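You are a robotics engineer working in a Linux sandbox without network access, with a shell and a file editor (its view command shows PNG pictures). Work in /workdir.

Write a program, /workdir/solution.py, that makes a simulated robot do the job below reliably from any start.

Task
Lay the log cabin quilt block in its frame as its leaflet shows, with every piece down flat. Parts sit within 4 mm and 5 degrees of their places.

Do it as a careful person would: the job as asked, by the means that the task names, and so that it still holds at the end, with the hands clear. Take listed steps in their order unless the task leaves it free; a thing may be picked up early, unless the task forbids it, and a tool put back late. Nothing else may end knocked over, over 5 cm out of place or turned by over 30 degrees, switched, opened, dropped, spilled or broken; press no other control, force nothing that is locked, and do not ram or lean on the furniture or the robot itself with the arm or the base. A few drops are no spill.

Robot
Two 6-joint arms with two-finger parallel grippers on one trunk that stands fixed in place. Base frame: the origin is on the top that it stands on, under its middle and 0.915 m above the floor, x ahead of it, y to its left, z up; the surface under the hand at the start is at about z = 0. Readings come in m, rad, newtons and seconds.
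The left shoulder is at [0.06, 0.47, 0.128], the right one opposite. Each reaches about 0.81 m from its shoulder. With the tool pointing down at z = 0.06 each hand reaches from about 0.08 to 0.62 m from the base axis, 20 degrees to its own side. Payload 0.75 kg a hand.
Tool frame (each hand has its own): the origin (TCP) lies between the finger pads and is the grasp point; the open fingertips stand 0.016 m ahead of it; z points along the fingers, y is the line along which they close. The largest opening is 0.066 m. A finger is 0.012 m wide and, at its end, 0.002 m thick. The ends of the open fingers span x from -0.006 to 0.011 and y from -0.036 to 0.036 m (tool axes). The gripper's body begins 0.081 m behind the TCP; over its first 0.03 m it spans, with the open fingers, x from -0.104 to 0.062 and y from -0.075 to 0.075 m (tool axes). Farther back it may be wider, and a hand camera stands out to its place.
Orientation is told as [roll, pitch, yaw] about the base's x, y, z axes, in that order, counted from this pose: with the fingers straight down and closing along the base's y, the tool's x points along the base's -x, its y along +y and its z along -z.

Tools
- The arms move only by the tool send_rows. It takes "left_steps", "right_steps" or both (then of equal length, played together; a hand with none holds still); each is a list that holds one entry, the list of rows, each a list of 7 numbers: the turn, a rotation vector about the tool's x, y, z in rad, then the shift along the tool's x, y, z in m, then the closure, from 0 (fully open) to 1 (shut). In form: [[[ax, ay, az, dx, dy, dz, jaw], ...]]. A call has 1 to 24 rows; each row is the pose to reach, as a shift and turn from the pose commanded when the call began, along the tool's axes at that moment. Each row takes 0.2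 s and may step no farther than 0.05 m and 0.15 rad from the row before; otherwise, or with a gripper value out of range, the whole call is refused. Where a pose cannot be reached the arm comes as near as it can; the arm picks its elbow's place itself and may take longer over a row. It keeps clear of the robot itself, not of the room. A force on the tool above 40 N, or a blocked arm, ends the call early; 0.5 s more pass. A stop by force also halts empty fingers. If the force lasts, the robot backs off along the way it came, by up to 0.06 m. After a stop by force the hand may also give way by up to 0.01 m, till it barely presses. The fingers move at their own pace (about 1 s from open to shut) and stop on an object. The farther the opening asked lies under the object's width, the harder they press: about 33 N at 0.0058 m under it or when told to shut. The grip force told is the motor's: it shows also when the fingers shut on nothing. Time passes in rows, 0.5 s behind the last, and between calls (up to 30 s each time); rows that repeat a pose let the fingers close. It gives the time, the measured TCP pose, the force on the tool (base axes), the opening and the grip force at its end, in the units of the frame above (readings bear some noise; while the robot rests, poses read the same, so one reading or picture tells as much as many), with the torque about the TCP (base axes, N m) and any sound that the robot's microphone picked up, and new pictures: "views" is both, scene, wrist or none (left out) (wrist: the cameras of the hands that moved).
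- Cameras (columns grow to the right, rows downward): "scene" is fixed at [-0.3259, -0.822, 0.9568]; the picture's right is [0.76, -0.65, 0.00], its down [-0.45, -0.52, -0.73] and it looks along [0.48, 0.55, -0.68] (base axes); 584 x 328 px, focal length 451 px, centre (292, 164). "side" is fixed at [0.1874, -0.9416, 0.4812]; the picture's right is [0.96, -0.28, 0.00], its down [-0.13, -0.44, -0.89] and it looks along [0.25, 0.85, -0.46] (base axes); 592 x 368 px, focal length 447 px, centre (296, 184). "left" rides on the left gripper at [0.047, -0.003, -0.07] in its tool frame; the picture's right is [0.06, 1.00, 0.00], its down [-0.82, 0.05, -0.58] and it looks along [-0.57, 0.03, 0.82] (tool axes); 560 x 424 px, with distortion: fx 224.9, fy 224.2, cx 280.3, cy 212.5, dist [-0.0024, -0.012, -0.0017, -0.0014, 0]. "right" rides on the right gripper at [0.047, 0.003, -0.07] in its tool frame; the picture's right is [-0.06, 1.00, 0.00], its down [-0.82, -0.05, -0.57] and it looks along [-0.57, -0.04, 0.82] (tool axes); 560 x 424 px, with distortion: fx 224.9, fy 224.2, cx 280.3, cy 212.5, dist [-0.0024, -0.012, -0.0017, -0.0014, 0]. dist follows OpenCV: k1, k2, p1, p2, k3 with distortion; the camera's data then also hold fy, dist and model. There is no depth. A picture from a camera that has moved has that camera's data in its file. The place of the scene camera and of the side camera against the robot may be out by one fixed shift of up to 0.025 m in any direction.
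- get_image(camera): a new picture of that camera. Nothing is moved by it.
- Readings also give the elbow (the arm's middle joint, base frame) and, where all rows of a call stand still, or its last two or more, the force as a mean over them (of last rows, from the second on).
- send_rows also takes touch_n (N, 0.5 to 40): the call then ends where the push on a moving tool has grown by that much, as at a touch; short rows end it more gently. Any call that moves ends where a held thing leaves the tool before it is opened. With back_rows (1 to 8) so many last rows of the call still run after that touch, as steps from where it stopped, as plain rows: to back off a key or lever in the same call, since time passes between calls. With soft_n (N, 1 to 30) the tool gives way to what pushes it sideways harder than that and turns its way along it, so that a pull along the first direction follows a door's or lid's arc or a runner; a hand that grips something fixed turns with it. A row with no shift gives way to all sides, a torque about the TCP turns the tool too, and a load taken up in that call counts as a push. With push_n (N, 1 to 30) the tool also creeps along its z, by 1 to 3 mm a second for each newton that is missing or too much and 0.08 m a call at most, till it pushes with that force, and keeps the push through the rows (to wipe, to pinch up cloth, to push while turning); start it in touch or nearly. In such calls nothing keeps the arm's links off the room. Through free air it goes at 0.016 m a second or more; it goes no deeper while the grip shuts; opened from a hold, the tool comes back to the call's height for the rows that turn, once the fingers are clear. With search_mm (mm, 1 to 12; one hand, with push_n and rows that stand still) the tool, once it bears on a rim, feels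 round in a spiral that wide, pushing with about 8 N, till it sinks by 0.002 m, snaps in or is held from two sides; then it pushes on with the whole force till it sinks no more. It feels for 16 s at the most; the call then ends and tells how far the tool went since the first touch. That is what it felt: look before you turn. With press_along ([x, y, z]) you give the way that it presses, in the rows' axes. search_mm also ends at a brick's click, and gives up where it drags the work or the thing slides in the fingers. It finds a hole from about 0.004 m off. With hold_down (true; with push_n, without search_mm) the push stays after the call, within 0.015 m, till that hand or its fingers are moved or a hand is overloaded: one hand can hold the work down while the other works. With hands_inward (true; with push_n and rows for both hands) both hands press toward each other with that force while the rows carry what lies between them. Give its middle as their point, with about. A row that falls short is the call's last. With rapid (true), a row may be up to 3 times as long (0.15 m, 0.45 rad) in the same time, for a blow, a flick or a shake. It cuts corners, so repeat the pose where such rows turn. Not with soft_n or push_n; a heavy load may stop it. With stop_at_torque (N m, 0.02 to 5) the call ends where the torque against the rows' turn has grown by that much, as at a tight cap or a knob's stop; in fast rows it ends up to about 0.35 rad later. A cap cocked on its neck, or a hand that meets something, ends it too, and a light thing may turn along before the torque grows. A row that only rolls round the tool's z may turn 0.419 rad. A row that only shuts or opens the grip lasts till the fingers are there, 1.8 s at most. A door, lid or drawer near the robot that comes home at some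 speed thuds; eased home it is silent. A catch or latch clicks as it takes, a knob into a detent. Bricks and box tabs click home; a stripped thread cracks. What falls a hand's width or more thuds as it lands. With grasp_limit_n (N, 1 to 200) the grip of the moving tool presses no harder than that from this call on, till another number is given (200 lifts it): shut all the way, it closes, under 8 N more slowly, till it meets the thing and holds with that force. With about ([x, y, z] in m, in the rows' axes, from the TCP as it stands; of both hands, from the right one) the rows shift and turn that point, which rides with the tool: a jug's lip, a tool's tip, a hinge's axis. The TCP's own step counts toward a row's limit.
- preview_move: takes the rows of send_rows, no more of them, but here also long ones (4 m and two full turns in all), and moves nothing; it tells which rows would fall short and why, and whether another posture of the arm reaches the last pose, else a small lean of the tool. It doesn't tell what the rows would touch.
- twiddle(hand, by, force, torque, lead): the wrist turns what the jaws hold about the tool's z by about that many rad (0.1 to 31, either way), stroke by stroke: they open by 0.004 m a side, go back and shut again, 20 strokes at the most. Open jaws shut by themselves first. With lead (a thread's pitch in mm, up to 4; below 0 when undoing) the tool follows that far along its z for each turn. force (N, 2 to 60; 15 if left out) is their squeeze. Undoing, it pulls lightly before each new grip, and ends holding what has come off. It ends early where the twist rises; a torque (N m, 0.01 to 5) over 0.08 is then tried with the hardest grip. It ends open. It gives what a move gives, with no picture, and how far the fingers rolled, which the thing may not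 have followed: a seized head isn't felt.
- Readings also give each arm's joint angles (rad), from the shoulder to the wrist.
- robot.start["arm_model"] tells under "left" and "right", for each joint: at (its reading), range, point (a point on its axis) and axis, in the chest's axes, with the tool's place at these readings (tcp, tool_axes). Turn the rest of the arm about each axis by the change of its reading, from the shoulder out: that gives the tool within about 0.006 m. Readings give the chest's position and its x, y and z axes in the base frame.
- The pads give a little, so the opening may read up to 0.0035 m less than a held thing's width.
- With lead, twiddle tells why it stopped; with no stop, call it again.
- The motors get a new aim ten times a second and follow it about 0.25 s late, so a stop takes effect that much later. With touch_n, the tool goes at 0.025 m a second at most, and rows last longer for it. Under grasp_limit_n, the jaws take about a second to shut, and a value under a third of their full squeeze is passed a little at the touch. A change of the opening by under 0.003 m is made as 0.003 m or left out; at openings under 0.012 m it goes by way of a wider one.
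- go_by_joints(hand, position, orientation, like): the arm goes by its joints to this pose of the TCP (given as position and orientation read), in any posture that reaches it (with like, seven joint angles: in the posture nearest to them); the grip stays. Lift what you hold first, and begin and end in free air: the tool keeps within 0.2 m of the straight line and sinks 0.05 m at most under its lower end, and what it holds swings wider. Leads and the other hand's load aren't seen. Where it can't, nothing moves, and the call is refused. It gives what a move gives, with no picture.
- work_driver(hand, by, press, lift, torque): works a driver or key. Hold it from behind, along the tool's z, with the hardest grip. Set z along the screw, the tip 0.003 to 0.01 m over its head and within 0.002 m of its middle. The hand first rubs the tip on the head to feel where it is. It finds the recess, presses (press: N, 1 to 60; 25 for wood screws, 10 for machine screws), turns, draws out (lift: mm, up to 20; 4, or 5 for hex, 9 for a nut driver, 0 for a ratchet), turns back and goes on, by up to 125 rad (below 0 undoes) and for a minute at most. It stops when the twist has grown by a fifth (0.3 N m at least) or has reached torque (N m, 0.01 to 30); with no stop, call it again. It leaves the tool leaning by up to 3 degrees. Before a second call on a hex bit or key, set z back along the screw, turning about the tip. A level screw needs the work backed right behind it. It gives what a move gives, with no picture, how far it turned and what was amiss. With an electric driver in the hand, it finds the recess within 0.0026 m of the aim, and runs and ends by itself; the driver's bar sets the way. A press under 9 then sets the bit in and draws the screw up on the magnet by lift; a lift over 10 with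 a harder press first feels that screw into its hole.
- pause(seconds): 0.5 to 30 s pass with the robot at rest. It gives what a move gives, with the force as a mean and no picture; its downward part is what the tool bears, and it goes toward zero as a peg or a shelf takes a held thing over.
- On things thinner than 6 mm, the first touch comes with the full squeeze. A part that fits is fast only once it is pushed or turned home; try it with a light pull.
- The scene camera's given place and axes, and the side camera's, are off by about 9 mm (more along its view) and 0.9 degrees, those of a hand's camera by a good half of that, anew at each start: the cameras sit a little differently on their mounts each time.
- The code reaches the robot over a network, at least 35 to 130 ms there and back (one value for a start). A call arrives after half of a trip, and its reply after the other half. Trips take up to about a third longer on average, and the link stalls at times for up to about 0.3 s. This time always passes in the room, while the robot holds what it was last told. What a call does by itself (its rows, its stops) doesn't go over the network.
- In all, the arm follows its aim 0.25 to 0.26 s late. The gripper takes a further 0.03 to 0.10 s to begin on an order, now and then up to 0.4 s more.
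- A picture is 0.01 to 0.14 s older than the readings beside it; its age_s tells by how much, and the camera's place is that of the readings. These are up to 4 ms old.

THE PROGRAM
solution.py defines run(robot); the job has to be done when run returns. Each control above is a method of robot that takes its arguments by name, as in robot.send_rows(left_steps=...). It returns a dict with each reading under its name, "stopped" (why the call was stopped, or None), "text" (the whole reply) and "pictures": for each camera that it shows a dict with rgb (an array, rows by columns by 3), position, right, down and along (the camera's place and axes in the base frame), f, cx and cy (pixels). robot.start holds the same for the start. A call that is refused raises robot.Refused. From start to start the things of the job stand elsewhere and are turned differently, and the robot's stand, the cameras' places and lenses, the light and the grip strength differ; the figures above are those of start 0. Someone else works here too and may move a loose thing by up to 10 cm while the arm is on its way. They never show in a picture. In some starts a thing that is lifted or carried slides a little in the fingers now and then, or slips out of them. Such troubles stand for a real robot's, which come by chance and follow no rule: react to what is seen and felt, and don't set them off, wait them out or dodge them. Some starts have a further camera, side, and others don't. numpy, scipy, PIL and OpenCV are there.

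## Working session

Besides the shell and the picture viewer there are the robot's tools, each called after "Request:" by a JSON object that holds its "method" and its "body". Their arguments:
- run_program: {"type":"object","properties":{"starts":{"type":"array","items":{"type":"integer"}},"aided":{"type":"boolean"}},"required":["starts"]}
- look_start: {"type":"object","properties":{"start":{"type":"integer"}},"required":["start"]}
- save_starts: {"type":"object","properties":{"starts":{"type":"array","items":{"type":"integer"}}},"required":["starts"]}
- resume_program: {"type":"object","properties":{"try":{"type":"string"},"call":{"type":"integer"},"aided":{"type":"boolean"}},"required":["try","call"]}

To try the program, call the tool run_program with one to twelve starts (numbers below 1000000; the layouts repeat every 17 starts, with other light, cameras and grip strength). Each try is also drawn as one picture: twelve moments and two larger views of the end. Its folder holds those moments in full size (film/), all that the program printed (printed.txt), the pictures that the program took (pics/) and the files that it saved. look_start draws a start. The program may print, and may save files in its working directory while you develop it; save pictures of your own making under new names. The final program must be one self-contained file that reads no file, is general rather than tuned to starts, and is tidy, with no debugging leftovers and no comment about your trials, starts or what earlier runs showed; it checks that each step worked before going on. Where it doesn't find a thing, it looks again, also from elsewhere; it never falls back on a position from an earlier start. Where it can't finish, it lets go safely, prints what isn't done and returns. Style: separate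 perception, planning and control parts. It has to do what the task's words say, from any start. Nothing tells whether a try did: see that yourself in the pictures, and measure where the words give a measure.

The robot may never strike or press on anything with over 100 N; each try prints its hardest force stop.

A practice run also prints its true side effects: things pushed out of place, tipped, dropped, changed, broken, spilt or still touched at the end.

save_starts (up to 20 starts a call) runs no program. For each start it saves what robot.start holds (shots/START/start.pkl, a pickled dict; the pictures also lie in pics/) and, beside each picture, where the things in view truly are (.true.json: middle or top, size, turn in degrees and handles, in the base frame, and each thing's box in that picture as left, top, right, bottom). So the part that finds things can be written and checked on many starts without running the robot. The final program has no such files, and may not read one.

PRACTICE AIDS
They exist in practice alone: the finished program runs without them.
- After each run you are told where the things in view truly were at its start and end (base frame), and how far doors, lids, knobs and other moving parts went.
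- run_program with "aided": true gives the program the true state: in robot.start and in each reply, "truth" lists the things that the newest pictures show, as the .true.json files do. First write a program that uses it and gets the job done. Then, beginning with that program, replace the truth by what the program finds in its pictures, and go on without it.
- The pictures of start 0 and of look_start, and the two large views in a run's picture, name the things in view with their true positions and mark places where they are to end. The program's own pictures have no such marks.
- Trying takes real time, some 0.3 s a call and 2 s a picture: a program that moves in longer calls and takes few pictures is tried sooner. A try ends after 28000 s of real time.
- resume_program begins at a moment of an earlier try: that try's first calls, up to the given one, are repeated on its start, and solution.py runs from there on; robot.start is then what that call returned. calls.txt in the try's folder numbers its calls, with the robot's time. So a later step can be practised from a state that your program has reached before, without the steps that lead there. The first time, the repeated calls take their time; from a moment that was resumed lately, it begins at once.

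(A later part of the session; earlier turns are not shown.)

```bash
cd /workdir && ls dev src runs | head -150 && wc -l src/*.py
```

```text
dev:
a1.py
a2.py
a3.py
a4.py
a5.py
a6.py
a7.py
a8.py
a9.py
b1.pkl
b1.py
b10.py
b11.py
b2.py
b3.pkl
b3.py
b4.py
b5.pkl
b5.py
b6.py
b7.py
b8.py
b9.py
basic.py
build.sh
c1.py
c2.py
d1.py
d2.py
d3.py
d4.py
d5.py
d6.py
e1.py
e10.py
e11.py
e12.py
e13.py
e14.py
e2.py
e3.py
e4.py
e5.py
e6.py
e7.py
e8.py
e9.py
extra.py
extra_drag.py
extra_drop.py
extra_drop2.py
extra_drop3.py
extra_plain.py
extra_turn.py
f1.py
f2.py
f3.py
f4.py
f5.py
g1.py
g2.py
g3.py
g4.py
h1.py
h2.py
h3.py
h4.py
hooks.py
i1.py
i2.py
i3.py
k1.py
k2.py
k3.py
kin.py
leaf.py
lg.sh
lib.py
ov.py
picks.pkl
smoke.py
snap.py
src_016
src_017b
src_018
src_019
src_026
sub.py
sum.py
t1.py
t2.py
t2b.py
t3.py
vis0.py

runs:
002_start2
003_start3
004_start3
005_start3
006_start0
007_start0
007_start10
007_start3
008_start0
009_start0
010_start0
011_start0
012_start0
012_start1
012_start2
012_start3
012_start4
012_start5
013_start0
013_start10
013_start3
014_start0
014_start1
014_start10
014_start2
014_start3
014_start4
015_start1
015_start3
015_start6
015_start7
015_start8
015_start9
016_start11
016_start12
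016_start13
016_start14
016_start15
016_start16
016_start17
016_start19
016_start20
016_start24
017_start14
017_start15
017_start18
017_start21
017_start22
017_start23
017_start25
017_start26
017_start27
017_start28
  325 src/1_base.py
  554 src/2_perception.py
  296 src/3_scene.py
  126 src/4_control.py
  610 src/5_planning.py
 1911 total
```

```bash
cd /workdir && cat src/1_base.py src/2_perception.py
```

```text
"""Lay the log cabin quilt block in its frame.

The file has five parts: geometry, models (of the block and of the arms), perception, control and
planning.  Lengths are in metres, angles in radians, poses are 4 x 4 matrices in the base frame.
"""
from collections import namedtuple
from operator import itemgetter

import cv2
import numpy as np
from numpy.linalg import inv, norm
from scipy.ndimage import gaussian_filter1d
from scipy.spatial.transform import Rotation

MM = 1e-3
DEG = np.pi / 180


# ======================================================================================
# Geometry
# ======================================================================================

def pose(position=(0, 0, 0), rotation=None):
    result = np.eye(4)
    result[:3, 3] = position
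    if rotation is not None:
        result[:3, :3] = rotation
    return result


def turn(vector):
    return Rotation.from_rotvec(vector).as_matrix()


def turn_of(rotation):
    return Rotation.from_matrix(rotation[:3, :3]).as_rotvec()


def shift(x=0.0, y=0.0, z=0.0):
    return pose((x, y, z))


def spin(x=0.0, y=0.0, z=0.0):
    return pose(rotation=turn((x, y, z)))


def twist(step):
    return pose(step[:3], turn(step[3:]))


def level(position, yaw):
    return pose(position, turn((0, 0, yaw)))


def yaw_of(placement):
    return np.arctan2(placement[1, 0], placement[0, 0])


def tilt_of(placement):
    return np.arccos(np.clip(placement[2, 2], -1, 1))


def apply(placement, points):
    return np.asarray(points) @ placement[:3, :3].T + placement[:3, 3]


def difference(goal, now):
    """Shift and turn, in base axes, that lead from one pose to the other."""
    return np.r_[goal[:3, 3] - now[:3, 3], turn_of(goal[:3, :3] @ now[:3, :3].T)]


def displaced(placement, step):
    """The pose shifted, and turned about its own origin, in base axes."""
    return pose(placement[:3, 3] + step[:3], turn(step[3:]) @ placement[:3, :3])


def carried(motions, origin, other):
    """What small shifts and turns (the columns) about one pose's origin are for another pose."""
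    return np.r_[motions[:3] + np.cross(motions[3:].T, other[:3, 3] - origin[:3, 3]).T, motions[3:]]


def spread(across, up, tilt, yaw, along=None):
    """Six standard deviations of a pose, from millimetres and degrees."""
    return np.array([(across if along is None else along) * MM, across * MM, up * MM,
                     tilt * DEG, tilt * DEG, yaw * DEG])


def wrap(angle, period=2 * np.pi):
    return (angle + period / 2) % period - period / 2


def unit(vectors):
    return vectors / np.maximum(norm(vectors, axis=-1, keepdims=True), 1e-12)


def ramp(value, zero, one):
    return np.clip((value - zero) / (one - zero), 0, 1)


FINGERS_DOWN = pose(rotation=np.diag([-1.0, 1.0, -1.0]))


def read_tool(reply, side):
    rotation = Rotation.from_euler('xyz', reply[side + '_orientation']).as_matrix()
    return pose(reply[side + '_position'], rotation) @ FINGERS_DOWN


# ======================================================================================
# Models
# ======================================================================================

class Mishap(Exception):
    """A step did not go as planned; it can be tried again."""


class OutOfReach(Mishap):
    """The arm does not get to a pose."""


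CELL = 25 * MM              # the pattern's grid
SEAM = 0.5 * MM             # a piece is this much smaller than its cells
FLOOR = 16 * MM             # height of the frame's floor
RIM_TOP = 23 * MM
RIM_SHOULDER = 21.5 * MM    # where the outline of the rounded rim shows
OPENING = 100.5 * MM        # half the width inside the rim
OUTSIDE = 118.25 * MM       # half the width of the frame
TRAY_FLOOR, TRAY_LIP = 5 * MM, 14 * MM
WORK_DEPTH = (0.08, 0.47)   # nearer stands the robot; what stands farther ahead is no part of the job

# The leaflet's view from above, in the order of its steps.  x and y are ranges of cells,
# x away from the robot and y to its left.
Entry = namedtuple('Entry', 'name colour x y height')
PATTERN = (
    Entry('long blue log', 'blue', (-4, 4), (3, 4), 15 * MM),
    Entry('short blue log', 'blue', (-4, -3), (-4, 3), 15 * MM),
    Entry('long pink log', 'pink', (-3, 4), (-4, -3), 15 * MM),
    Entry('short pink log', 'pink', (3, 4), (-3, 3), 15 * MM),
    Entry('long purple log', 'purple', (-3, 3), (2, 3), 23 * MM),
    Entry('short purple log', 'purple', (-3, -2), (-3, 2), 23 * MM),
    Entry('long yellow log', 'yellow', (-2, 3), (-3, -2), 23 * MM),
    Entry('short yellow log', 'yellow', (2, 3), (-2, 2), 23 * MM),
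    Entry('long green log', 'green', (-2, 2), (1, 2), 31 * MM),
    Entry('short green log', 'green', (-2, -1), (-2, 1), 31 * MM),
    Entry('long cream log', 'cream', (-1, 2), (-2, -1), 31 * MM),
    Entry('short cream log', 'cream', (1, 2), (-1, 1), 31 * MM),
    Entry('red hearth square', 'red', (-1, 1), (-1, 1), 39 * MM),
)

Box = namedtuple('Box', 'centre half material')


class Body:
    """A rigid thing, made of boxes.  Its pose is None while it is not known."""

    UNKNOWNS = 6
    pose = None

    @property
    def estimate(self):
        return self.pose

    def adjust(self, estimate, step):
        self.pose = displaced(estimate, step)


class Frame(Body):
    """A wooden slab with four rim bars.  Its origin is on the table, under its middle."""

    name = 'frame'
    on_frame = True

    def __init__(self):
        self.boxes = [Box(np.array([0, 0, FLOOR / 2]), np.array([OUTSIDE, OUTSIDE, FLOOR / 2]), 'wood')]
        width = 8.75 * MM
        middle = OUTSIDE - width
        for quarter in range(4):
            rotation = turn((0, 0, quarter * np.pi / 2))
            self.boxes.append(Box(rotation @ (middle, width, (FLOOR + RIM_SHOULDER) / 2),
                                  abs(rotation @ (width, middle, (RIM_SHOULDER - FLOOR) / 2)), 'rim'))


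class Piece(Body):
    """A log or the hearth.  Its origin is its middle, x runs along it and z is up as it lies."""

    def __init__(self, entry):
        self.name, self.colour = entry.name, entry.colour
        cells = np.array([np.ptp(entry.x), np.ptp(entry.y)])
        self.shape = np.array([cells.max() * CELL - SEAM, cells.min() * CELL - SEAM, entry.height])
        self.place = level((np.mean(entry.x) * CELL, np.mean(entry.y) * CELL, FLOOR + entry.height / 2),
                           0.0 if cells[0] >= cells[1] else np.pi / 2)
        self.on_side = False
        self.on_frame = False       # it rests on the frame and moves with it
        self.laid = False
        self.footing = None         # the place on its tray where it lay at first
        self.trace = None           # where it was before it got lost
        self.print = None           # what the face that is up looks like
        self.top = None             # and the face that belongs up
        self.tumbles = 0            # how often it may have rolled since that face was last seen
        self.snags = 0              # how often in a row the fingers did not get it where it lies

    @property
    def size(self):
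        return self.shape[[0, 2, 1]] if self.on_side else self.shape

    @property
    def boxes(self):
        return [Box(np.zeros(3), self.size / 2, self.colour)]

    @property
    def period(self):
        """The turn about z that leaves it as it was."""
        return np.pi / 2 if self.size[0] == self.size[1] else np.pi

    @property
    def overturned(self):
        """The face opposite its top will do if it is too flat to tip, or after a whole round of turning."""
        return self.on_side or (0 < self.tumbles < 5 and self.shape[1] < 1.5 * self.shape[2])

    def lose(self):
        self.trace, self.pose, self.on_frame = self.pose, None, False
        self.tumbles += self.top is not None

    def points(self, count=2):
        """A lattice of points through it, in its own axes; by default its corners."""
        return (np.indices((count, 2, 2)).reshape(3, -1).T / (count - 1, 1, 1) - 0.5) * self.size

    def freedom(self, along, across, up, tilt):
        """A spread, from how many millimetres the middle may shift and the ends may rise."""
        half = self.size[0] / 2
        return np.array([along, across, up, tilt / max(half, 0.05), tilt / half, across / half]) * MM


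class Chain:
    """The kinematics of one arm, from the robot's own model."""

    JOINTS = [0, 1, 3, 4, 5, 6]
    STRAIGHTEST_ELBOW = 0.5

    def __init__(self, start, side):
        model, chest = start['arm_model'][side], np.asarray(start['chest position'])
        self.side = side
        self.rest = np.array(model['at'])[self.JOINTS]
        self.points = np.array(model['point'])[self.JOINTS] + chest
        self.axes = unit(np.array(model['axis'])[self.JOINTS])
        self.tool = pose(model['tcp'] + chest, Rotation.from_matrix(np.transpose(model['tool_axes'])).as_matrix())
        self.shoulder = self.points[1]
        self.wrist = apply(inv(self.tool), self.points[4])
        stretched = self.rest.copy()
        stretched[2] = self.STRAIGHTEST_ELBOW
        self.span = norm(apply(self.forward(stretched)[0], self.wrist) - self.shoulder)

    def forward(self, angles):
        """The tool's pose and its Jacobian."""
        motion, points, axes = np.eye(4), [], []
        for point, axis, rotation in zip(self.points, self.axes, turn(self.axes * (angles - self.rest)[:, None])):
            points.append(apply(motion, point))
            axes.append(motion[:3, :3] @ axis)
            motion = motion @ pose(point - rotation @ point, rotation)
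        tool = motion @ self.tool
        return tool, np.hstack([np.cross(axes, tool[:3, 3] - points), axes]).T

    def inverse(self, goal, angles):
        for _ in range(30):
            tool, jacobian = self.forward(angles)
            error = difference(goal, tool)
            if abs(error).max() < 1e-6:
                return angles
            step = np.linalg.solve(jacobian.T @ jacobian + 1e-6 * np.eye(6), jacobian.T @ error)
            angles = angles + step / max(1, abs(step).max() / 0.2)
        raise OutOfReach('a pose is out of reach')

    def angles_in(self, reply):
        """The joint angles that give the pose read, which is finer than the angles read."""
        angles = np.array(reply[self.side + '_joint angles'])[self.JOINTS]
        nearly_straight = angles[2] < self.STRAIGHTEST_ELBOW - 0.1      # then the pose hardly tells them
        return angles if nearly_straight else self.inverse(read_tool(reply, self.side), angles)

    def reaches(self, tool):
        return norm(apply(tool, self.wrist) - self.shoulder) <= self.span

    def drawn_in(self, tool):
        """The pose, moved level toward the shoulder if it is beyond reach."""
        out = apply(tool, self.wrist) - self.shoulder
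        excess = norm(out[:2]) - np.sqrt(max(self.span ** 2 - out[2] ** 2, 0.01))
        return shift(*-unit(out[:2]) * max(excess, 0)) @ tool


class Calibration:
    """Where the middle between an arm's fingers truly is, for the angles that its motors read.

    The unknowns are the errors of the arm's foot, of its joints' zeros and of the hand, and a
    remainder that holds only nearby.
    """

    UNKNOWNS = 24
    FOOT, ZEROS, HAND, REMAINDER = (slice(first, first + 6) for first in range(0, UNKNOWNS, 6))
    SPREAD = np.r_[spread(3, 5, 0.4, 0), np.array([0.6, 0.6, 0.6, 2.6, 1.7, 2.6]) * DEG,
                   spread(0.5, 2, 0.25, 0), spread(0.4, 0.4, 0.12, 0.1)]
    PADS = shift(x=3.5 * MM)        # their middle lies off the axis of the last joint

    def __init__(self, chain):
        self.chain, self.estimate = chain, np.zeros(self.UNKNOWNS)

    def adjust(self, estimate, step):
        self.estimate = estimate + step

    def _ends(self, estimate):
        foot = pose(self.chain.shoulder) @ twist(estimate[self.FOOT]) @ pose(-self.chain.shoulder)
        return foot, self.PADS @ twist(estimate[self.HAND]) @ twist(estimate[self.REMAINDER])

    def _tool(self, angles, estimate):
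        foot, hand = self._ends(estimate)
        return foot @ self.chain.forward(angles + estimate[self.ZEROS])[0] @ hand

    def tool(self, angles):
        return self._tool(angles, self.estimate)

    def angles_for(self, tool, near):
        (foot, hand), zeros = self._ends(self.estimate), self.estimate[self.ZEROS]
        return self.chain.inverse(inv(foot) @ tool @ inv(hand), near + zeros) - zeros

    def jacobian(self, angles):
        tool = self.tool(angles)
        return np.transpose([difference(self._tool(angles, self.estimate + step), tool) / 1e-5
                             for step in 1e-5 * np.eye(self.UNKNOWNS)])


# ======================================================================================
# Perception
# ======================================================================================

# Per material its shades, lit, shaded or overexposed: hue and its tolerance in degrees, then the
# ranges of saturation and of brightness, where the table's white has brightness 1.
SHADES = {
    'blue': [(222, 12, 0.25, 1.0, 0.12, 2.0)],
    'purple': [(266, 14, 0.20, 1.0, 0.12, 2.0), (290, 28, 0.25, 1.0, 0.08, 0.45)],
    'green': [(125, 22, 0.18, 1.0, 0.12, 2.0)],
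    'red': [(358, 7, 0.42, 1.0, 0.15, 2.0)],
    'yellow': [(55, 8, 0.22, 1.0, 0.70, 2.0), (43, 7, 0.50, 1.0, 0.30, 2.0), (60, 8, 0.10, 1.0, 1.0, 2.0)],
    'pink': [(322, 27, 0.05, 0.35, 0.85, 2.0), (346, 16, 0.20, 0.48, 0.30, 1.0)],
    'cream': [(0, 360, 0.0, 0.05, 1.02, 2.0), (52, 30, 0.025, 0.12, 0.85, 2.0), (46, 16, 0.08, 0.32, 0.50, 0.92)],
    'rim': [(0, 24, 0.06, 0.42, 0.15, 0.78)],
    'wood': [(40, 12, 0.12, 0.55, 0.65, 2.0)],
}
MATERIALS = list(SHADES)
PALE = ('pink', 'cream')    # these lose their hue where the picture is overexposed

# The outline of the finger on the tool's +y side as its camera sees it, y counted from the pad:
# along the inner back edge to the tip, then up the outer front edge and out along its carriage.
FINGERTIP = 16 * MM
FINGER_OUTLINE = np.array([(-21.6, 4.7, -30), (-4.75, 0, 16), (4.75, 0, 16), (4.75, 3.1, 16),
                           (10.4, 15.1, -12), (13.0, 20.5, -24), (14.5, 70, -24)]) * MM

PROFILE_STEP = 0.5          # pixels between the samples across an edge


def table_white(rgb):
    """The colour of the table: the median of the bright pixels that have hardly any hue."""
    pixels = rgb.reshape(-1, 3).astype(np.float32)
    most, least = pixels.max(1), pixels.min(1)
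    pale = (most - least < 0.14 * most) & (most < 253)
    pale &= least > 0.8 * np.percentile(least[pale], 90)
    return np.median(pixels[pale], axis=0)


def finger_outlines(opening):
    outline = FINGER_OUTLINE + (0, opening / 2, 0)
    return outline, outline * (1, -1, 1)


class Picture:
    """A hand camera's picture, freed of lens distortion, with the pose that it was taken from."""

    def __init__(self, data, white, calibration, angles, mount):
        self.calibration, self.angles, self.mount = calibration, angles, mount
        self.place()
        self.focal = np.array([data['f'], data.get('fy', data['f'])])
< truncated lines 378-614 >
...e and self.colour > share - 0.15
                and sum(end > 0.35 for end in self.ends) >= ends and min(self.ends, default=1) > 0.12)


class Belief:
    """The covariance of the errors of some things' estimates, as a Kalman filter keeps it."""

    def __init__(self, things):
        ends = np.cumsum([thing.UNKNOWNS for thing in things])
        self.slots = {thing: slice(end - thing.UNKNOWNS, end) for thing, end in zip(things, ends)}
        self.covariance = np.zeros((ends[-1], ends[-1]))

    def fade(self, thing, kept):
        """Keeps only this share of each of the thing's errors."""
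        shares = np.ones(len(self.covariance))
        shares[self.slots[thing]] = kept
        self.covariance *= np.outer(shares, shares)

    def loosen(self, effects):
        """Adds independent errors; effects tells per thing how each of them moves its unknowns."""
        root = np.zeros((len(self.covariance), next(iter(effects.values())).shape[1]))
        for thing, effect in effects.items():
            root[self.slots[thing]] = effect
        self.covariance += root @ root.T

    def unsettle(self, body, own, riders=()):
        """The body may have moved by a spread in its own axes, and the riders along with it."""
        motions = np.kron(np.eye(2), body.pose[:3, :3]) * own
        self.loosen({each: carried(motions, body.pose, each.pose) for each in (body, *riders)})

    def put(self, body, placement, own, witness=None):
        """Starts the body anew at a pose.  If a picture or an arm is the witness of that pose, the
        body shares the errors of its calibration, except where the spread is zero."""
        body.pose = placement
        self.fade(body, 0)
        if witness:
            shared = carried(witness.calibration.jacobian(witness.angles), witness.tool, placement)
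            transfer = np.eye(len(self.covariance))
            transfer[self.slots[body], self.slots[witness.calibration]] = shared * np.c_[own > 0]
            self.covariance = transfer @ self.covariance @ transfer.T
        self.unsettle(body, own)
        return self


class Fit:
    """Changes the estimates, as far as the belief allows, until the edges of the measured bodies
    lie on the picture's.  Its own unknowns are independent and counted in standard deviations."""

    FAINTEST_EDGE = 9

    def __init__(self, belief, picture, bodies, measured):
        self.belief, self.picture, self.bodies, self.measured = belief, picture, list(bodies), measured
        effect = np.zeros((1 + len(measured), 6, len(belief.covariance)))
        if picture.calibration in belief.slots:
            effect[0, :, belief.slots[picture.calibration]] = picture.calibration.jacobian(picture.angles)
        for rows, body in zip(effect[1:], measured):
            rows[:, belief.slots[body]] = np.eye(6)
        effect = np.vstack(effect)
        variances, axes = np.linalg.eigh(effect @ belief.covariance @ effect.T)
        deviations, axes = np.sqrt(variances[variances > 1e-12]), axes[:, variances > 1e-12]
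        self.root, self.gain = axes * deviations, belief.covariance @ effect.T @ axes / deviations
        self.first = {thing: thing.estimate for thing in belief.slots if thing.estimate is not None}
        self.moved, self.information = np.zeros(len(deviations)), np.eye(len(deviations))

    def _move(self, step):
        self.moved = self.moved + step
        changes = self.gain @ self.moved
        for thing, estimate in self.first.items():
            thing.adjust(estimate, changes[self.belief.slots[thing]])
        self.picture.place()

    def conclude(self, confirmed):
        """Adds what the picture told to the belief if it is confirmed, and else takes it all back."""
        if confirmed:
            self.belief.covariance -= self.gain @ (np.eye(len(self.moved)) - inv(self.information)) @ self.gain.T
        else:
            self._move(-self.moved)
        return confirmed

    def search(self, *bodies):
        """Coarse alignment of bodies that move as one, as far across the picture as they may be off."""
        for share, farthest in ((1, 35), (0.4, 12)):
            edges = Edges(self.picture, self.bodies, bodies)
            if len(edges.point) < 8:
                break
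            some = slice(None, None, 1 + len(edges.point) // 400)
            jacobian = edges.jacobian(self.measured)[some] @ self.root
            reach = int(min(farthest, share * (4 * np.percentile(norm(jacobian, axis=1), 90) + 3)))
            if reach > 4:
                weights = (edges.length / np.sqrt(edges.edge_length + 10))[some]
                ways = np.linalg.svd(jacobian * np.sqrt(weights)[:, None], full_matrices=False)[2][:6]
                self._move(best_step(edges.evidence(reach)[some], weights, jacobian @ ways.T, ways @ self.moved) @ ways)
        return self

    def refine(self):
        """Fine alignment of all together, by robust least squares."""
        for reach in (3, 2, 1.5):
            edges = Edges(self.picture, self.bodies, self.measured)
            if not len(edges.point):
                break
            offsets, strength = edges.offsets(reach)
            jacobian = edges.jacobian(self.measured)
            shared = 0.12 ** 2 + (0.12 * MM * norm(jacobian[:, :3], axis=1)) ** 2     # by a whole edge
            trust = edges.length / (5 * 0.4 ** 2 + edges.edge_length * shared)
            trust *= ramp(strength, self.FAINTEST_EDGE - 3, 25) * np.where(edges.alone, 1, 0.1)
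            jacobian, step = jacobian @ self.root, np.zeros(len(self.moved))
            for scale in np.array([1, 0.6, 0.4, 0.3]) * reach:
                weights = trust / (1 + ((offsets - jacobian @ step) / scale) ** 2) ** 2
                self.information = jacobian.T @ (jacobian * weights[:, None]) + np.eye(len(step))
                step = np.linalg.solve(self.information, jacobian.T @ (weights * offsets) - self.moved)
            self._move(step)
        return self

    def support(self, *bodies):
        """How far the picture bears the bodies out: the length of their edges in view, the share
        of it that is found, that share at each end in view, and the share of the right colour."""
        edges = Edges(self.picture, self.bodies, bodies)
        if len(edges.point) < 8:
            return Support(0, 0, [], 0)
        offsets, strength = edges.offsets(2)
        scale = self.picture.focal[0] / apply(inv(self.picture.camera), edges.point)[:, 2]
        tolerance = np.where(edges.alone, np.clip(0.6 * MM * scale, 1, 2), 2.5)
        found = (abs(offsets) < tolerance) & (strength > self.FAINTEST_EDGE)
        weights = edges.length * np.where(edges.alone, 1, 0.3)
        across = edges.normal[:, None] * np.c_[[2.5, 4, 5.5]]
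        inside, outside = edges.pixel[:, None] - across, edges.pixel[:, None] + across
        colour = np.zeros(len(found))
        for material in np.unique(edges.inside):
            mine = edges.inside == material
            colour[mine] = sample(self.picture.likeness(MATERIALS[material]), inside[mine]).max(1)
        ends = {}
        for edge in np.unique(edges.edge[edges.end != 0]):
            mine = edges.edge == edge
            if mine.sum() >= 4:
                within, beyond = (np.median(sample(self.picture.rgb, side[mine]), axis=(0, 1))
                                  for side in (inside, outside))
                shown = max(found[mine].mean() * ramp(norm(within - beyond), 8, 18), 0.7 * edges.merges[mine].mean())
                end = edges.end[mine][0]
                ends[end] = max(ends.get(end, 0), colour[mine].mean() * max(shown, 0.25))
        return Support(edges.length.sum(), np.average(found, weights=weights), list(ends.values()),
                       np.average(colour, weights=weights))


class Print:
    """The dots on a piece's top, as one picture shows them.  In later pictures they tell how the
    piece lies, also where its ends merge with what is behind them."""

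    STEP = 0.6 * MM
    MARGIN = 1.5 * MM
    BLUR = 2.5                              # pixels by which the surroundings shine into the top
    FARTHEST_SLIDE = np.array([40, 12])     # steps along and across
    FAIR_MATCH, GOOD_MATCH = 0.55, 0.8

    def __init__(self, picture, piece):
        self.size, self.period = piece.size, piece.period
        self.freedom = piece.freedom(4, 2, 3, 6)
        self.freedom[3] = 1 * DEG
        self.points, self.strip = self._grid(0), self._grid(self.FARTHEST_SLIDE)
        self.shade, self.known = self._top(picture, piece.pose)

    def _grid(self, beyond):
        rows, columns = (self.size[:2] / 2 - self.MARGIN) // self.STEP + beyond
        x, y = np.mgrid[-rows:rows + 1, -columns:columns + 1] * self.STEP
        return np.dstack([x, y, np.full(x.shape, self.size[2] / 2)])

    @staticmethod
    def _flattened(picture, placement, points):
        """The green, in which all prints show, at points of the top's plane, and which of them are in view."""
        pixels = picture.project(apply(placement, points))
        shade = np.log(np.maximum(sample(picture.rgb, pixels)[..., 1], 0) + 20)
        return shade, np.float32(sample(picture.clear, pixels) > 0.99)

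    def _top(self, picture, placement):
        """The same for the top itself, without its blurred border."""
        shade, clear = self._flattened(picture, placement, self.points)
        scales = norm(np.gradient(picture.project(apply(placement, self.points)), self.STEP, axis=(0, 1)), axis=3)
        border = (self.size[:2] / 2 - abs(self.points[..., :2])) * scales.transpose(1, 2, 0)
        return shade, clear * (border.min(2) > self.BLUR)

    @staticmethod
    def _dots(shade, known, blur):
        """The shade without its grain and without the slow changes of the light."""
        fine, coarse = (cv2.GaussianBlur(shade * known, (0, 0), width)
                        / (cv2.GaussianBlur(known, (0, 0), width) + 1e-6) for width in (blur, 1.5 + blur))
        return (fine - coarse) * known

    def _slide(self, picture, placement):
        """The best match of the print, and its pose, among poses that differ by a slide."""
        shade, clear = self._flattened(picture, placement, self.strip)
        seen, dots = self._dots(shade, clear, 1.5), self._dots(self.shade, self.known, 1.5)
        seen, dots = (np.tanh(image / (2 * dots.std() + 1e-6)) for image in (seen, dots))
        product, energy = (cv2.matchTemplate(*pair, cv2.TM_CCORR) for pair in ((seen, dots), (seen ** 2, self.known)))
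        matches = product / np.sqrt(np.maximum(energy, 0) * (dots ** 2).sum() + 1e-6)
        steps = np.unravel_index(matches.argmax(), matches.shape) - self.FARTHEST_SLIDE
        return matches.max(), placement @ shift(*steps * self.STEP)

    def _settle(self, picture, guess):
        """The match and the pose after least squares on the shades."""
        own, moved = self.freedom, np.zeros(6)
        for blur in (3, 3, 2, 2, 1.2, 1.2, 1.2):
            placement = guess @ twist(moved * own)
            shade, clear = self._top(picture, placement)
            both = clear * self.known
            inner = cv2.erode(both, np.ones((3, 3))) > 0
            if inner.sum() < 0.4 * self.known.sum() + 1:
                return 0, guess
            seen, dots = (self._dots(image, both, blur) for image in (shade, self.shade))
            slope, points = np.dstack(np.gradient(seen, self.STEP))[inner], self.points[inner]
            seen, dots, rays = seen[inner], dots[inner], points - apply(inv(placement), picture.camera[:3, 3])
            push = np.c_[slope, -(slope * rays[:, :2]).sum(1) / rays[:, 2]]
            jacobian = np.c_[push, np.cross(points, push)] * own
            misses = dots * seen.std() / (dots.std() + 1e-9) - seen
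            weights = 1 / (8 * np.pi * blur ** 2 * (misses.var() + 0.25 * misses ** 2) + 1e-12)
            moved += np.linalg.solve(jacobian.T @ (jacobian * weights[:, None]) + np.eye(6),
                                     jacobian.T @ (weights * misses) - moved)
        return seen @ dots / (norm(seen) * norm(dots) + 1e-9), guess @ twist(moved * own)

    def locate(self, picture, guess):
        """The pose, at the guess or slid and tipped from it, at which the print shows; else None."""
        match, placement = self._settle(picture, guess)
        if match < self.GOOD_MATCH:
            tries = [self._slide(picture, guess @ shift(z=up * MM) @ spin(y=pitch * DEG, z=yaw * DEG))
                     for up in (-6, -3, 0, 3) for pitch in range(-24, 25, 3) for yaw in (-2, 0, 2)]
            other = self._settle(picture, max(tries, key=itemgetter(0))[1])
            if other[0] > match + 0.05:
                match, placement = other
        return placement if match >= self.FAIR_MATCH else None


def calibrate_mount(pictures, nominal):
    """The camera's true pose in the tool frame, from the outline of the fingers in pictures that
    are given as (picture, opening).  Returns it with the share of the outline that was found."""
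    limits = spread(5, 5, 0.5, 0.5)
    views = []
    for picture, opening in pictures:
        points, tangents = [], []
        for outline, sense in zip(finger_outlines(opening), (1, -1)):
            for corner, count in ((0, 24), (1, 6), (3, 24)):
                side = outline[corner + 1] - outline[corner]
                points.append(outline[corner] + np.outer((np.arange(count) + 1) / (count + 1), side))
                tangents.append(np.tile(unit(side) * sense * MM, (count, 1)))
        views.append((picture, picture.rgb.max(2), np.vstack(points), np.vstack(tangents)))

    def outline_in(picture, points, tangents, steps):
        mounts = nominal[:3, :3] @ Rotation.from_rotvec(steps[:, 3:] * limits[3:]).as_matrix()
        eyes = nominal[:3, 3] + steps[:, :3] * limits[:3]
        pixel, ahead = (picture.pixels((place - eyes[:, None]) @ mounts) for place in (points, points + tangents))
        return pixel, unit((ahead - pixel)[..., ::-1] * (1, -1))

    def contrast(steps, blur):
        shares = []
        for picture, brightness, points, tangents in views:
            smooth = cv2.GaussianBlur(brightness, (0, 0), blur)
            pixel, normal = outline_in(picture, points, tangents, steps)
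            inside, outside = (sample(smooth, pixel + normal * sense * max(blur, 0.8)) for sense in (-1, 1))
            shares.append((outside - inside) / (abs(outside - inside) + 60))
        return np.hstack(shares)

    random = np.random.default_rng(0)
    mean, covariance = np.zeros(6), np.eye(6) * 1.5
    for blur in (8, 6, 4, 3, 2, 1.5, 1, 0.7, 0.5, 0.5, 0.5, 0.5):
        steps = random.multivariate_normal(mean, covariance, 1000)
        elite = steps[np.argsort(0.5 * (steps ** 2).sum(1) - 300 * contrast(steps, blur).mean(1))[:60]]
        mean, covariance = elite.mean(0), 2 * np.cov(elite.T)
    mount = pose(nominal[:3, 3] + mean[:3] * limits[:3], nominal[:3, :3] @ turn(mean[3:] * limits[3:]))
    return mount, (contrast(mean[None], 0.5) > 0.2).mean()
```

```bash
cd /workdir && sed -n 48,295p src/2_perception.py
```

```text
    def __init__(self, data, white, calibration, angles, mount):
        self.calibration, self.angles, self.mount = calibration, angles, mount
        self.place()
        self.focal = np.array([data['f'], data.get('fy', data['f'])])
        self.centre = np.array([data['cx'], data['cy']])
        lens = np.array([[self.focal[0], 0, self.centre[0]], [0, self.focal[1], self.centre[1]], [0, 0, 1]])
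        self.extent = np.array(data['rgb'].shape[1::-1])
        maps = cv2.initUndistortRectifyMap(lens, np.asarray(data.get('dist', np.zeros(5)), float), None, lens,
                                           tuple(map(int, self.extent)), cv2.CV_32FC1)
        self.rgb = cv2.remap(data['rgb'].astype(np.float32), *maps, cv2.INTER_CUBIC,
                             borderMode=cv2.BORDER_REPLICATE)
        self.clear = np.zeros(self.rgb.shape[:2], np.float32)       # 1 where the room can be seen
        self.clear[3:-3, 3:-3] = 1
        smooth = np.maximum(cv2.GaussianBlur(self.rgb, (0, 0), 0.8), 1)
        exposure = np.clip(table_white(data['rgb']).mean() / white.mean(), 0.85, 1.15)
        balanced = smooth / white
        balanced += ramp(smooth, 248, 253) * (balanced.max(2, keepdims=True) - balanced)    # a full channel leads
        self._hsv = cv2.cvtColor(np.float32(balanced / exposure), cv2.COLOR_RGB2HSV)
        self._glare = ramp(smooth.max(2), 248, 253) * ramp(smooth.min(2), 215, 230)
        self.tinted = ramp(self._hsv[..., 1], 0.1, 0.16)            # neither table nor tray is
        self._likeness = {}

    def place(self):
        """Brings the poses up to date with the arm's calibration."""
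        self.tool = self.calibration.tool(self.angles)
        self.camera = self.tool @ self.mount

    def _hide(self, corners, margin):
        polygon = np.int32(corners.round())
        cv2.fillPoly(self.clear, [polygon], 0)
        cv2.polylines(self.clear, [polygon], True, 0, 2 * margin + 1)

    def hide_fingers(self, opening):
        for outline in finger_outlines(opening):
            corners = self.pixels(apply(inv(self.mount), outline))
            back = corners[1] + 1000 * unit(corners[0] - corners[1])
            out = corners[-2] + 1000 * unit(corners[-1] - corners[-2])
            self._hide(np.vstack([back, corners[1:-1], out]), 4)

    def hide_piece(self, piece):
        self._hide(self.outline(piece), 3)

    def outline(self, piece):
        return cv2.convexHull(np.float32(self.project(apply(piece.pose, piece.points())).clip(-9999, 9999)))

    def pixels(self, in_camera):
        return in_camera[..., :2] / np.maximum(in_camera[..., 2:], 1e-3) * self.focal + self.centre

    def project(self, points):
        return self.pixels(apply(inv(self.camera), points))

    def rays(self, pixels):
        flat = (pixels - self.centre) / self.focal
        return np.concatenate([flat, np.ones_like(flat[..., :1])], -1) @ self.camera[:3, :3].T

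    def likeness(self, material):
        """Per pixel, from 0 to 1, how well its colour suits the material."""
        if material not in self._likeness:
            hue, saturation, value = cv2.split(self._hsv)
            shades = [ramp(abs(wrap(hue - middle, 360)), 1.5 * tolerance, 0.8 * tolerance)
                      * ramp(saturation, 0.7 * pale - 1e-3, 1.2 * pale) * ramp(saturation, 1.25 * strong, 0.9 * strong)
                      * ramp(value, dark - 0.07, dark + 0.05) * ramp(value, bright + 0.08, bright - 0.04)
                      for middle, tolerance, pale, strong, dark, bright in SHADES[material]]
            self._likeness[material] = np.float32(np.max(shades + [0.8 * self._glare * (material in PALE)], axis=0))
        return self._likeness[material]


def sample(image, pixels):
    """Values of the image at an array of pixels; 0 outside it."""
    if not pixels.size:
        return np.zeros(pixels.shape[:-1] + image.shape[2:], np.float32)
    grid = np.clip(pixels, -9, 9999).astype(np.float32).reshape(len(pixels), -1, 2)
    return cv2.remap(image, grid, None, cv2.INTER_LINEAR).reshape(pixels.shape[:-1] + image.shape[2:])


def face_label(body_index, material, axis, sign):
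    return (body_index * len(MATERIALS) + MATERIALS.index(material)) * 6 + 2 * axis + (sign > 0)


def faces_seen(picture, bodies, pixels):
    """The label of the modelled face that each pixel shows, -1 for none."""
    rays = picture.rays(pixels).reshape(-1, 3)
    labels, nearest = np.full(len(rays), -1), np.full(len(rays), np.inf)
    for index, body in enumerate(bodies):
        origin = apply(inv(body.pose), picture.camera[:3, 3])
        slope = 1 / ((rays @ body.pose[:3, :3]).T + 1e-12)
        for box in body.boxes:
            middle, reach = (box.centre - origin)[:, None] * slope, box.half[:, None] * abs(slope)
            entries = middle - reach
            enter = entries.max(0)
            hit = np.flatnonzero((enter < (middle + reach).min(0)) & (enter > 0) & (enter < nearest))
            axis = entries[:, hit].argmax(0)
            labels[hit] = face_label(index, box.material, axis, -slope[axis, hit])
            nearest[hit] = enter[hit]
    return labels.reshape(pixels.shape[:-1])


def box_edges(box):
    """Per edge its middle, its half as a vector, and its two faces as (axis, sign), the top first."""
    for along, first, second in ((0, 2, 1), (1, 2, 0), (2, 0, 1)):
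        for one in (1, -1):
            for other in (1, -1):
                middle = np.zeros(3)
                middle[[first, second]] = one * box.half[first], other * box.half[second]
                yield box.centre + middle, np.eye(3)[along] * box.half[along], ((first, one), (second, other))


class Edges:
    """Points on the model edges that the picture should show, and the search across them."""

    SPACING = 3 * MM

    def __init__(self, picture, bodies, measured):
        self.picture, self.bodies = picture, bodies
        rows = []
        for index, body in enumerate(bodies):
            if body in measured:
                rows += self._facing_edges(index, body, len(rows))
        table = np.vstack(rows) if rows else np.zeros((0, 15))
        in_camera = apply(inv(picture.camera), table[:, :3])
        table = table[(in_camera[:, 2] > 0.02) & (sample(picture.clear, picture.pixels(in_camera)) > 0.99)]
        pixel = picture.project(table[:, :3])
        along = picture.project(table[:, :3] + table[:, 3:6]) - pixel
        normal = unit(along[:, ::-1] * (1, -1))
        inward = picture.project(table[:, :3] + table[:, 6:9]) - pixel
        normal *= np.where((normal * inward).sum(1) > 0, -1, 1)[:, None]
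        around = faces_seen(picture, bodies, pixel[:, None] + normal[:, None] * np.c_[[-3, -0.6, 0.6, 3]])
        looks = np.where(around < 0, -1, around % (6 * len(MATERIALS)))     # faces that look alike show no edge
        materials = np.where(around < 0, -1, looks // 6)
        rounded = (materials[:, 1:3] == MATERIALS.index('rim')).all(1)      # nor do the faces of the rim
        seen = (around[:, 1] == table[:, 9]) & (looks[:, 1] != looks[:, 2]) & ~rounded
        table, around = table[seen], around[seen]
        self.point, self.pixel, self.normal = table[:, :3], pixel[seen], normal[seen]
        self.owner, self.edge, self.of_top, self.end, self.crease = table[:, 10:15].astype(int).T
        self.length = np.minimum(norm(along[seen], axis=1), 8)
        self.edge_length = np.bincount(self.edge, self.length)[self.edge]
        self.alone = (around[:, 0] == around[:, 1]) & (around[:, 2] == around[:, 3])
        self.inside, self.outside = materials[seen, 1], materials[seen, 3]
        self.merges = (self.inside == self.outside) & (around[:, 3] // (6 * len(MATERIALS)) != self.owner)

    def _facing_edges(self, index, body, number):
        eye, rotation, rows = apply(inv(body.pose), self.picture.camera[:3, 3]), body.pose[:3, :3], []
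        for box in body.boxes:
            for middle, half, faces in box_edges(box):
                facing = [face for face in faces if (eye - middle)[face[0]] * face[1] > 0]
                in_shadow = box.material == 'wood' and faces[0] == (2, -1)
                if not facing or in_shadow or norm(half) < 4 * MM:
                    continue
                face = facing[0]
                other = faces[1] if face == faces[0] else faces[0]
                count = max(3, int(2 * norm(half) / self.SPACING))
                points = middle + np.outer((np.arange(count) + 1) * 2 / (count + 1) - 1, half)
                facts = np.r_[rotation @ half * 2 / (count + 1), -other[1] * MM * rotation[:, other[0]],
                              face_label(index, box.material, *face), index, number + len(rows),
                              faces[0] == (2, 1), faces[1][1] * (faces[1][0] == 0), len(facing) == 2]
                rows.append(np.c_[apply(body.pose, points), np.tile(facts, (count, 1))])
        return rows

    def _across(self, image, reach):
        steps = np.arange(-reach, reach + 0.01, PROFILE_STEP)
        line = self.pixel[:, None] + self.normal[:, None] * steps[:, None]
        along = self.normal[:, None, ::-1] * (1, -1)
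        return np.mean([sample(image, line + along * offset) for offset in (-1.5, 0, 1.5)], axis=0)

    def _slopes(self, reach):
        """The change of colour over two pixels at each step across the edges."""
        colours = self._across(self.picture.rgb, reach + 1)
        clear = self._across(self.picture.clear, reach + 1) > 0.99
        return (colours[:, 4:] - colours[:, :-4]) * (clear[:, 4:] & clear[:, :-4])[..., None]

    def evidence(self, reach):
        """How well each step across each edge suits that edge, by contrast and by colour."""
        slopes = self._slopes(reach)
        strength = norm(slopes, axis=2)
        score = 0.5 * strength / (strength + 20)
        darkening = -slopes.mean(2)
        score += 0.4 * (self.crease & self.of_top)[:, None] * darkening / (abs(darkening) + 15)
        boundary = self.inside != self.outside
        for material in np.unique(np.r_[self.inside, self.outside]):
            if material >= 0:
                likeness = self._across(self.picture.likeness(MATERIALS[material]), reach + 2)
                fall = likeness[:, :-8] - likeness[:, 8:]
                sense = 0.6 * (self.inside == material) - 0.3 * (self.outside == material)
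                score += (boundary * sense)[:, None] * fall
        clear = self._across(self.picture.clear, reach) > 0.99
        return np.where(clear, score, 0.15)

    def offsets(self, reach):
        """Where, in pixels, the picture's edge lies across each point, and how strong it is."""
        strength = norm(self._slopes(reach + 1), axis=2)
        steps = np.arange(-reach, reach + 0.01, PROFILE_STEP)
        inner = strength[:, 2:-2]
        peaks = (inner >= strength[:, 1:-3]) & (inner >= strength[:, 3:-1])
        best = (peaks * inner / (1 + (steps / reach) ** 2)).argmax(1)
        rows = np.arange(len(best))
        before, peak, after = (strength[rows, best + 2 + step] for step in (-2, 0, 2))
        fraction = np.clip((after - before) / (2 * np.maximum(2 * peak - before - after, 1e-3)), -0.5, 0.5)
        return steps[best] + fraction, peak * peaks[rows, best]

    def jacobian(self, measured):
        """Pixels across each edge per shift and turn of the tool, then of each measured body."""
        camera = self.picture.camera
        seen = apply(inv(camera), self.point)
        scaled = self.normal * self.picture.focal / seen[:, 2:]
        push = np.c_[scaled, -(scaled * seen[:, :2]).sum(1) / seen[:, 2]] @ camera[:3, :3].T

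        def about(placement):
            return np.c_[push, np.cross(self.point - placement[:3, 3], push)]

        return np.hstack([-about(self.picture.tool)] +
                         [about(body.pose) * (self.owner == self.bodies.index(body))[:, None] for body in measured])


def best_step(evidence, weights, jacobian, offset):
    """The step, in spreads, that brings the most evidence onto the edges: a cross-entropy search.
    offset is how many spreads the pose already lies from the expected one."""
    random = np.random.default_rng(0)
    middle = evidence.shape[1] // 2
    rows = np.arange(len(evidence)) * evidence.shape[1]
    mean, covariance = np.zeros(len(offset)), np.eye(len(offset)) * 1.5
    best = mean
    for blur in (5, 4, 3, 2, 1.5, 1):
        smooth = gaussian_filter1d(evidence, blur, axis=1)
        smooth[:, [0, -1]] = 0
        steps = random.multivariate_normal(mean, covariance + 1e-6 * np.eye(len(mean)), 1200)
        steps[0], steps[1] = 0, best
        columns = np.clip(steps @ jacobian.T / PROFILE_STEP + middle + 0.5, 0, 2 * middle).astype(int)
        merit = 80 * smooth.ravel()[columns + rows] @ weights / weights.sum() - 0.5 * ((steps + offset) ** 2).sum(1)
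        elite = steps[np.argsort(-merit)[:50]]
        best, mean, covariance = elite[0], elite.mean(0), 1.5 * np.atleast_2d(np.cov(elite.T))
    return best


class Support(namedtuple('Support', 'length edges ends colour')):
    @property
    def merit(self):
        return self.edges + 0.3 * self.colour + 0.1 * sum(self.ends)

    def confirms(self, ends, share):
        """The picture shows a piece there, with at least so many ends and that share of its edges."""
        return (self.length > 60 and self.edges > share and self.colour > share - 0.15
                and sum(end > 0.35 for end in self.ends) >= ends and min(self.ends, default=1) > 0.12)


class Belief:
    """The covariance of the errors of some things' estimates, as a Kalman filter keeps it."""
```

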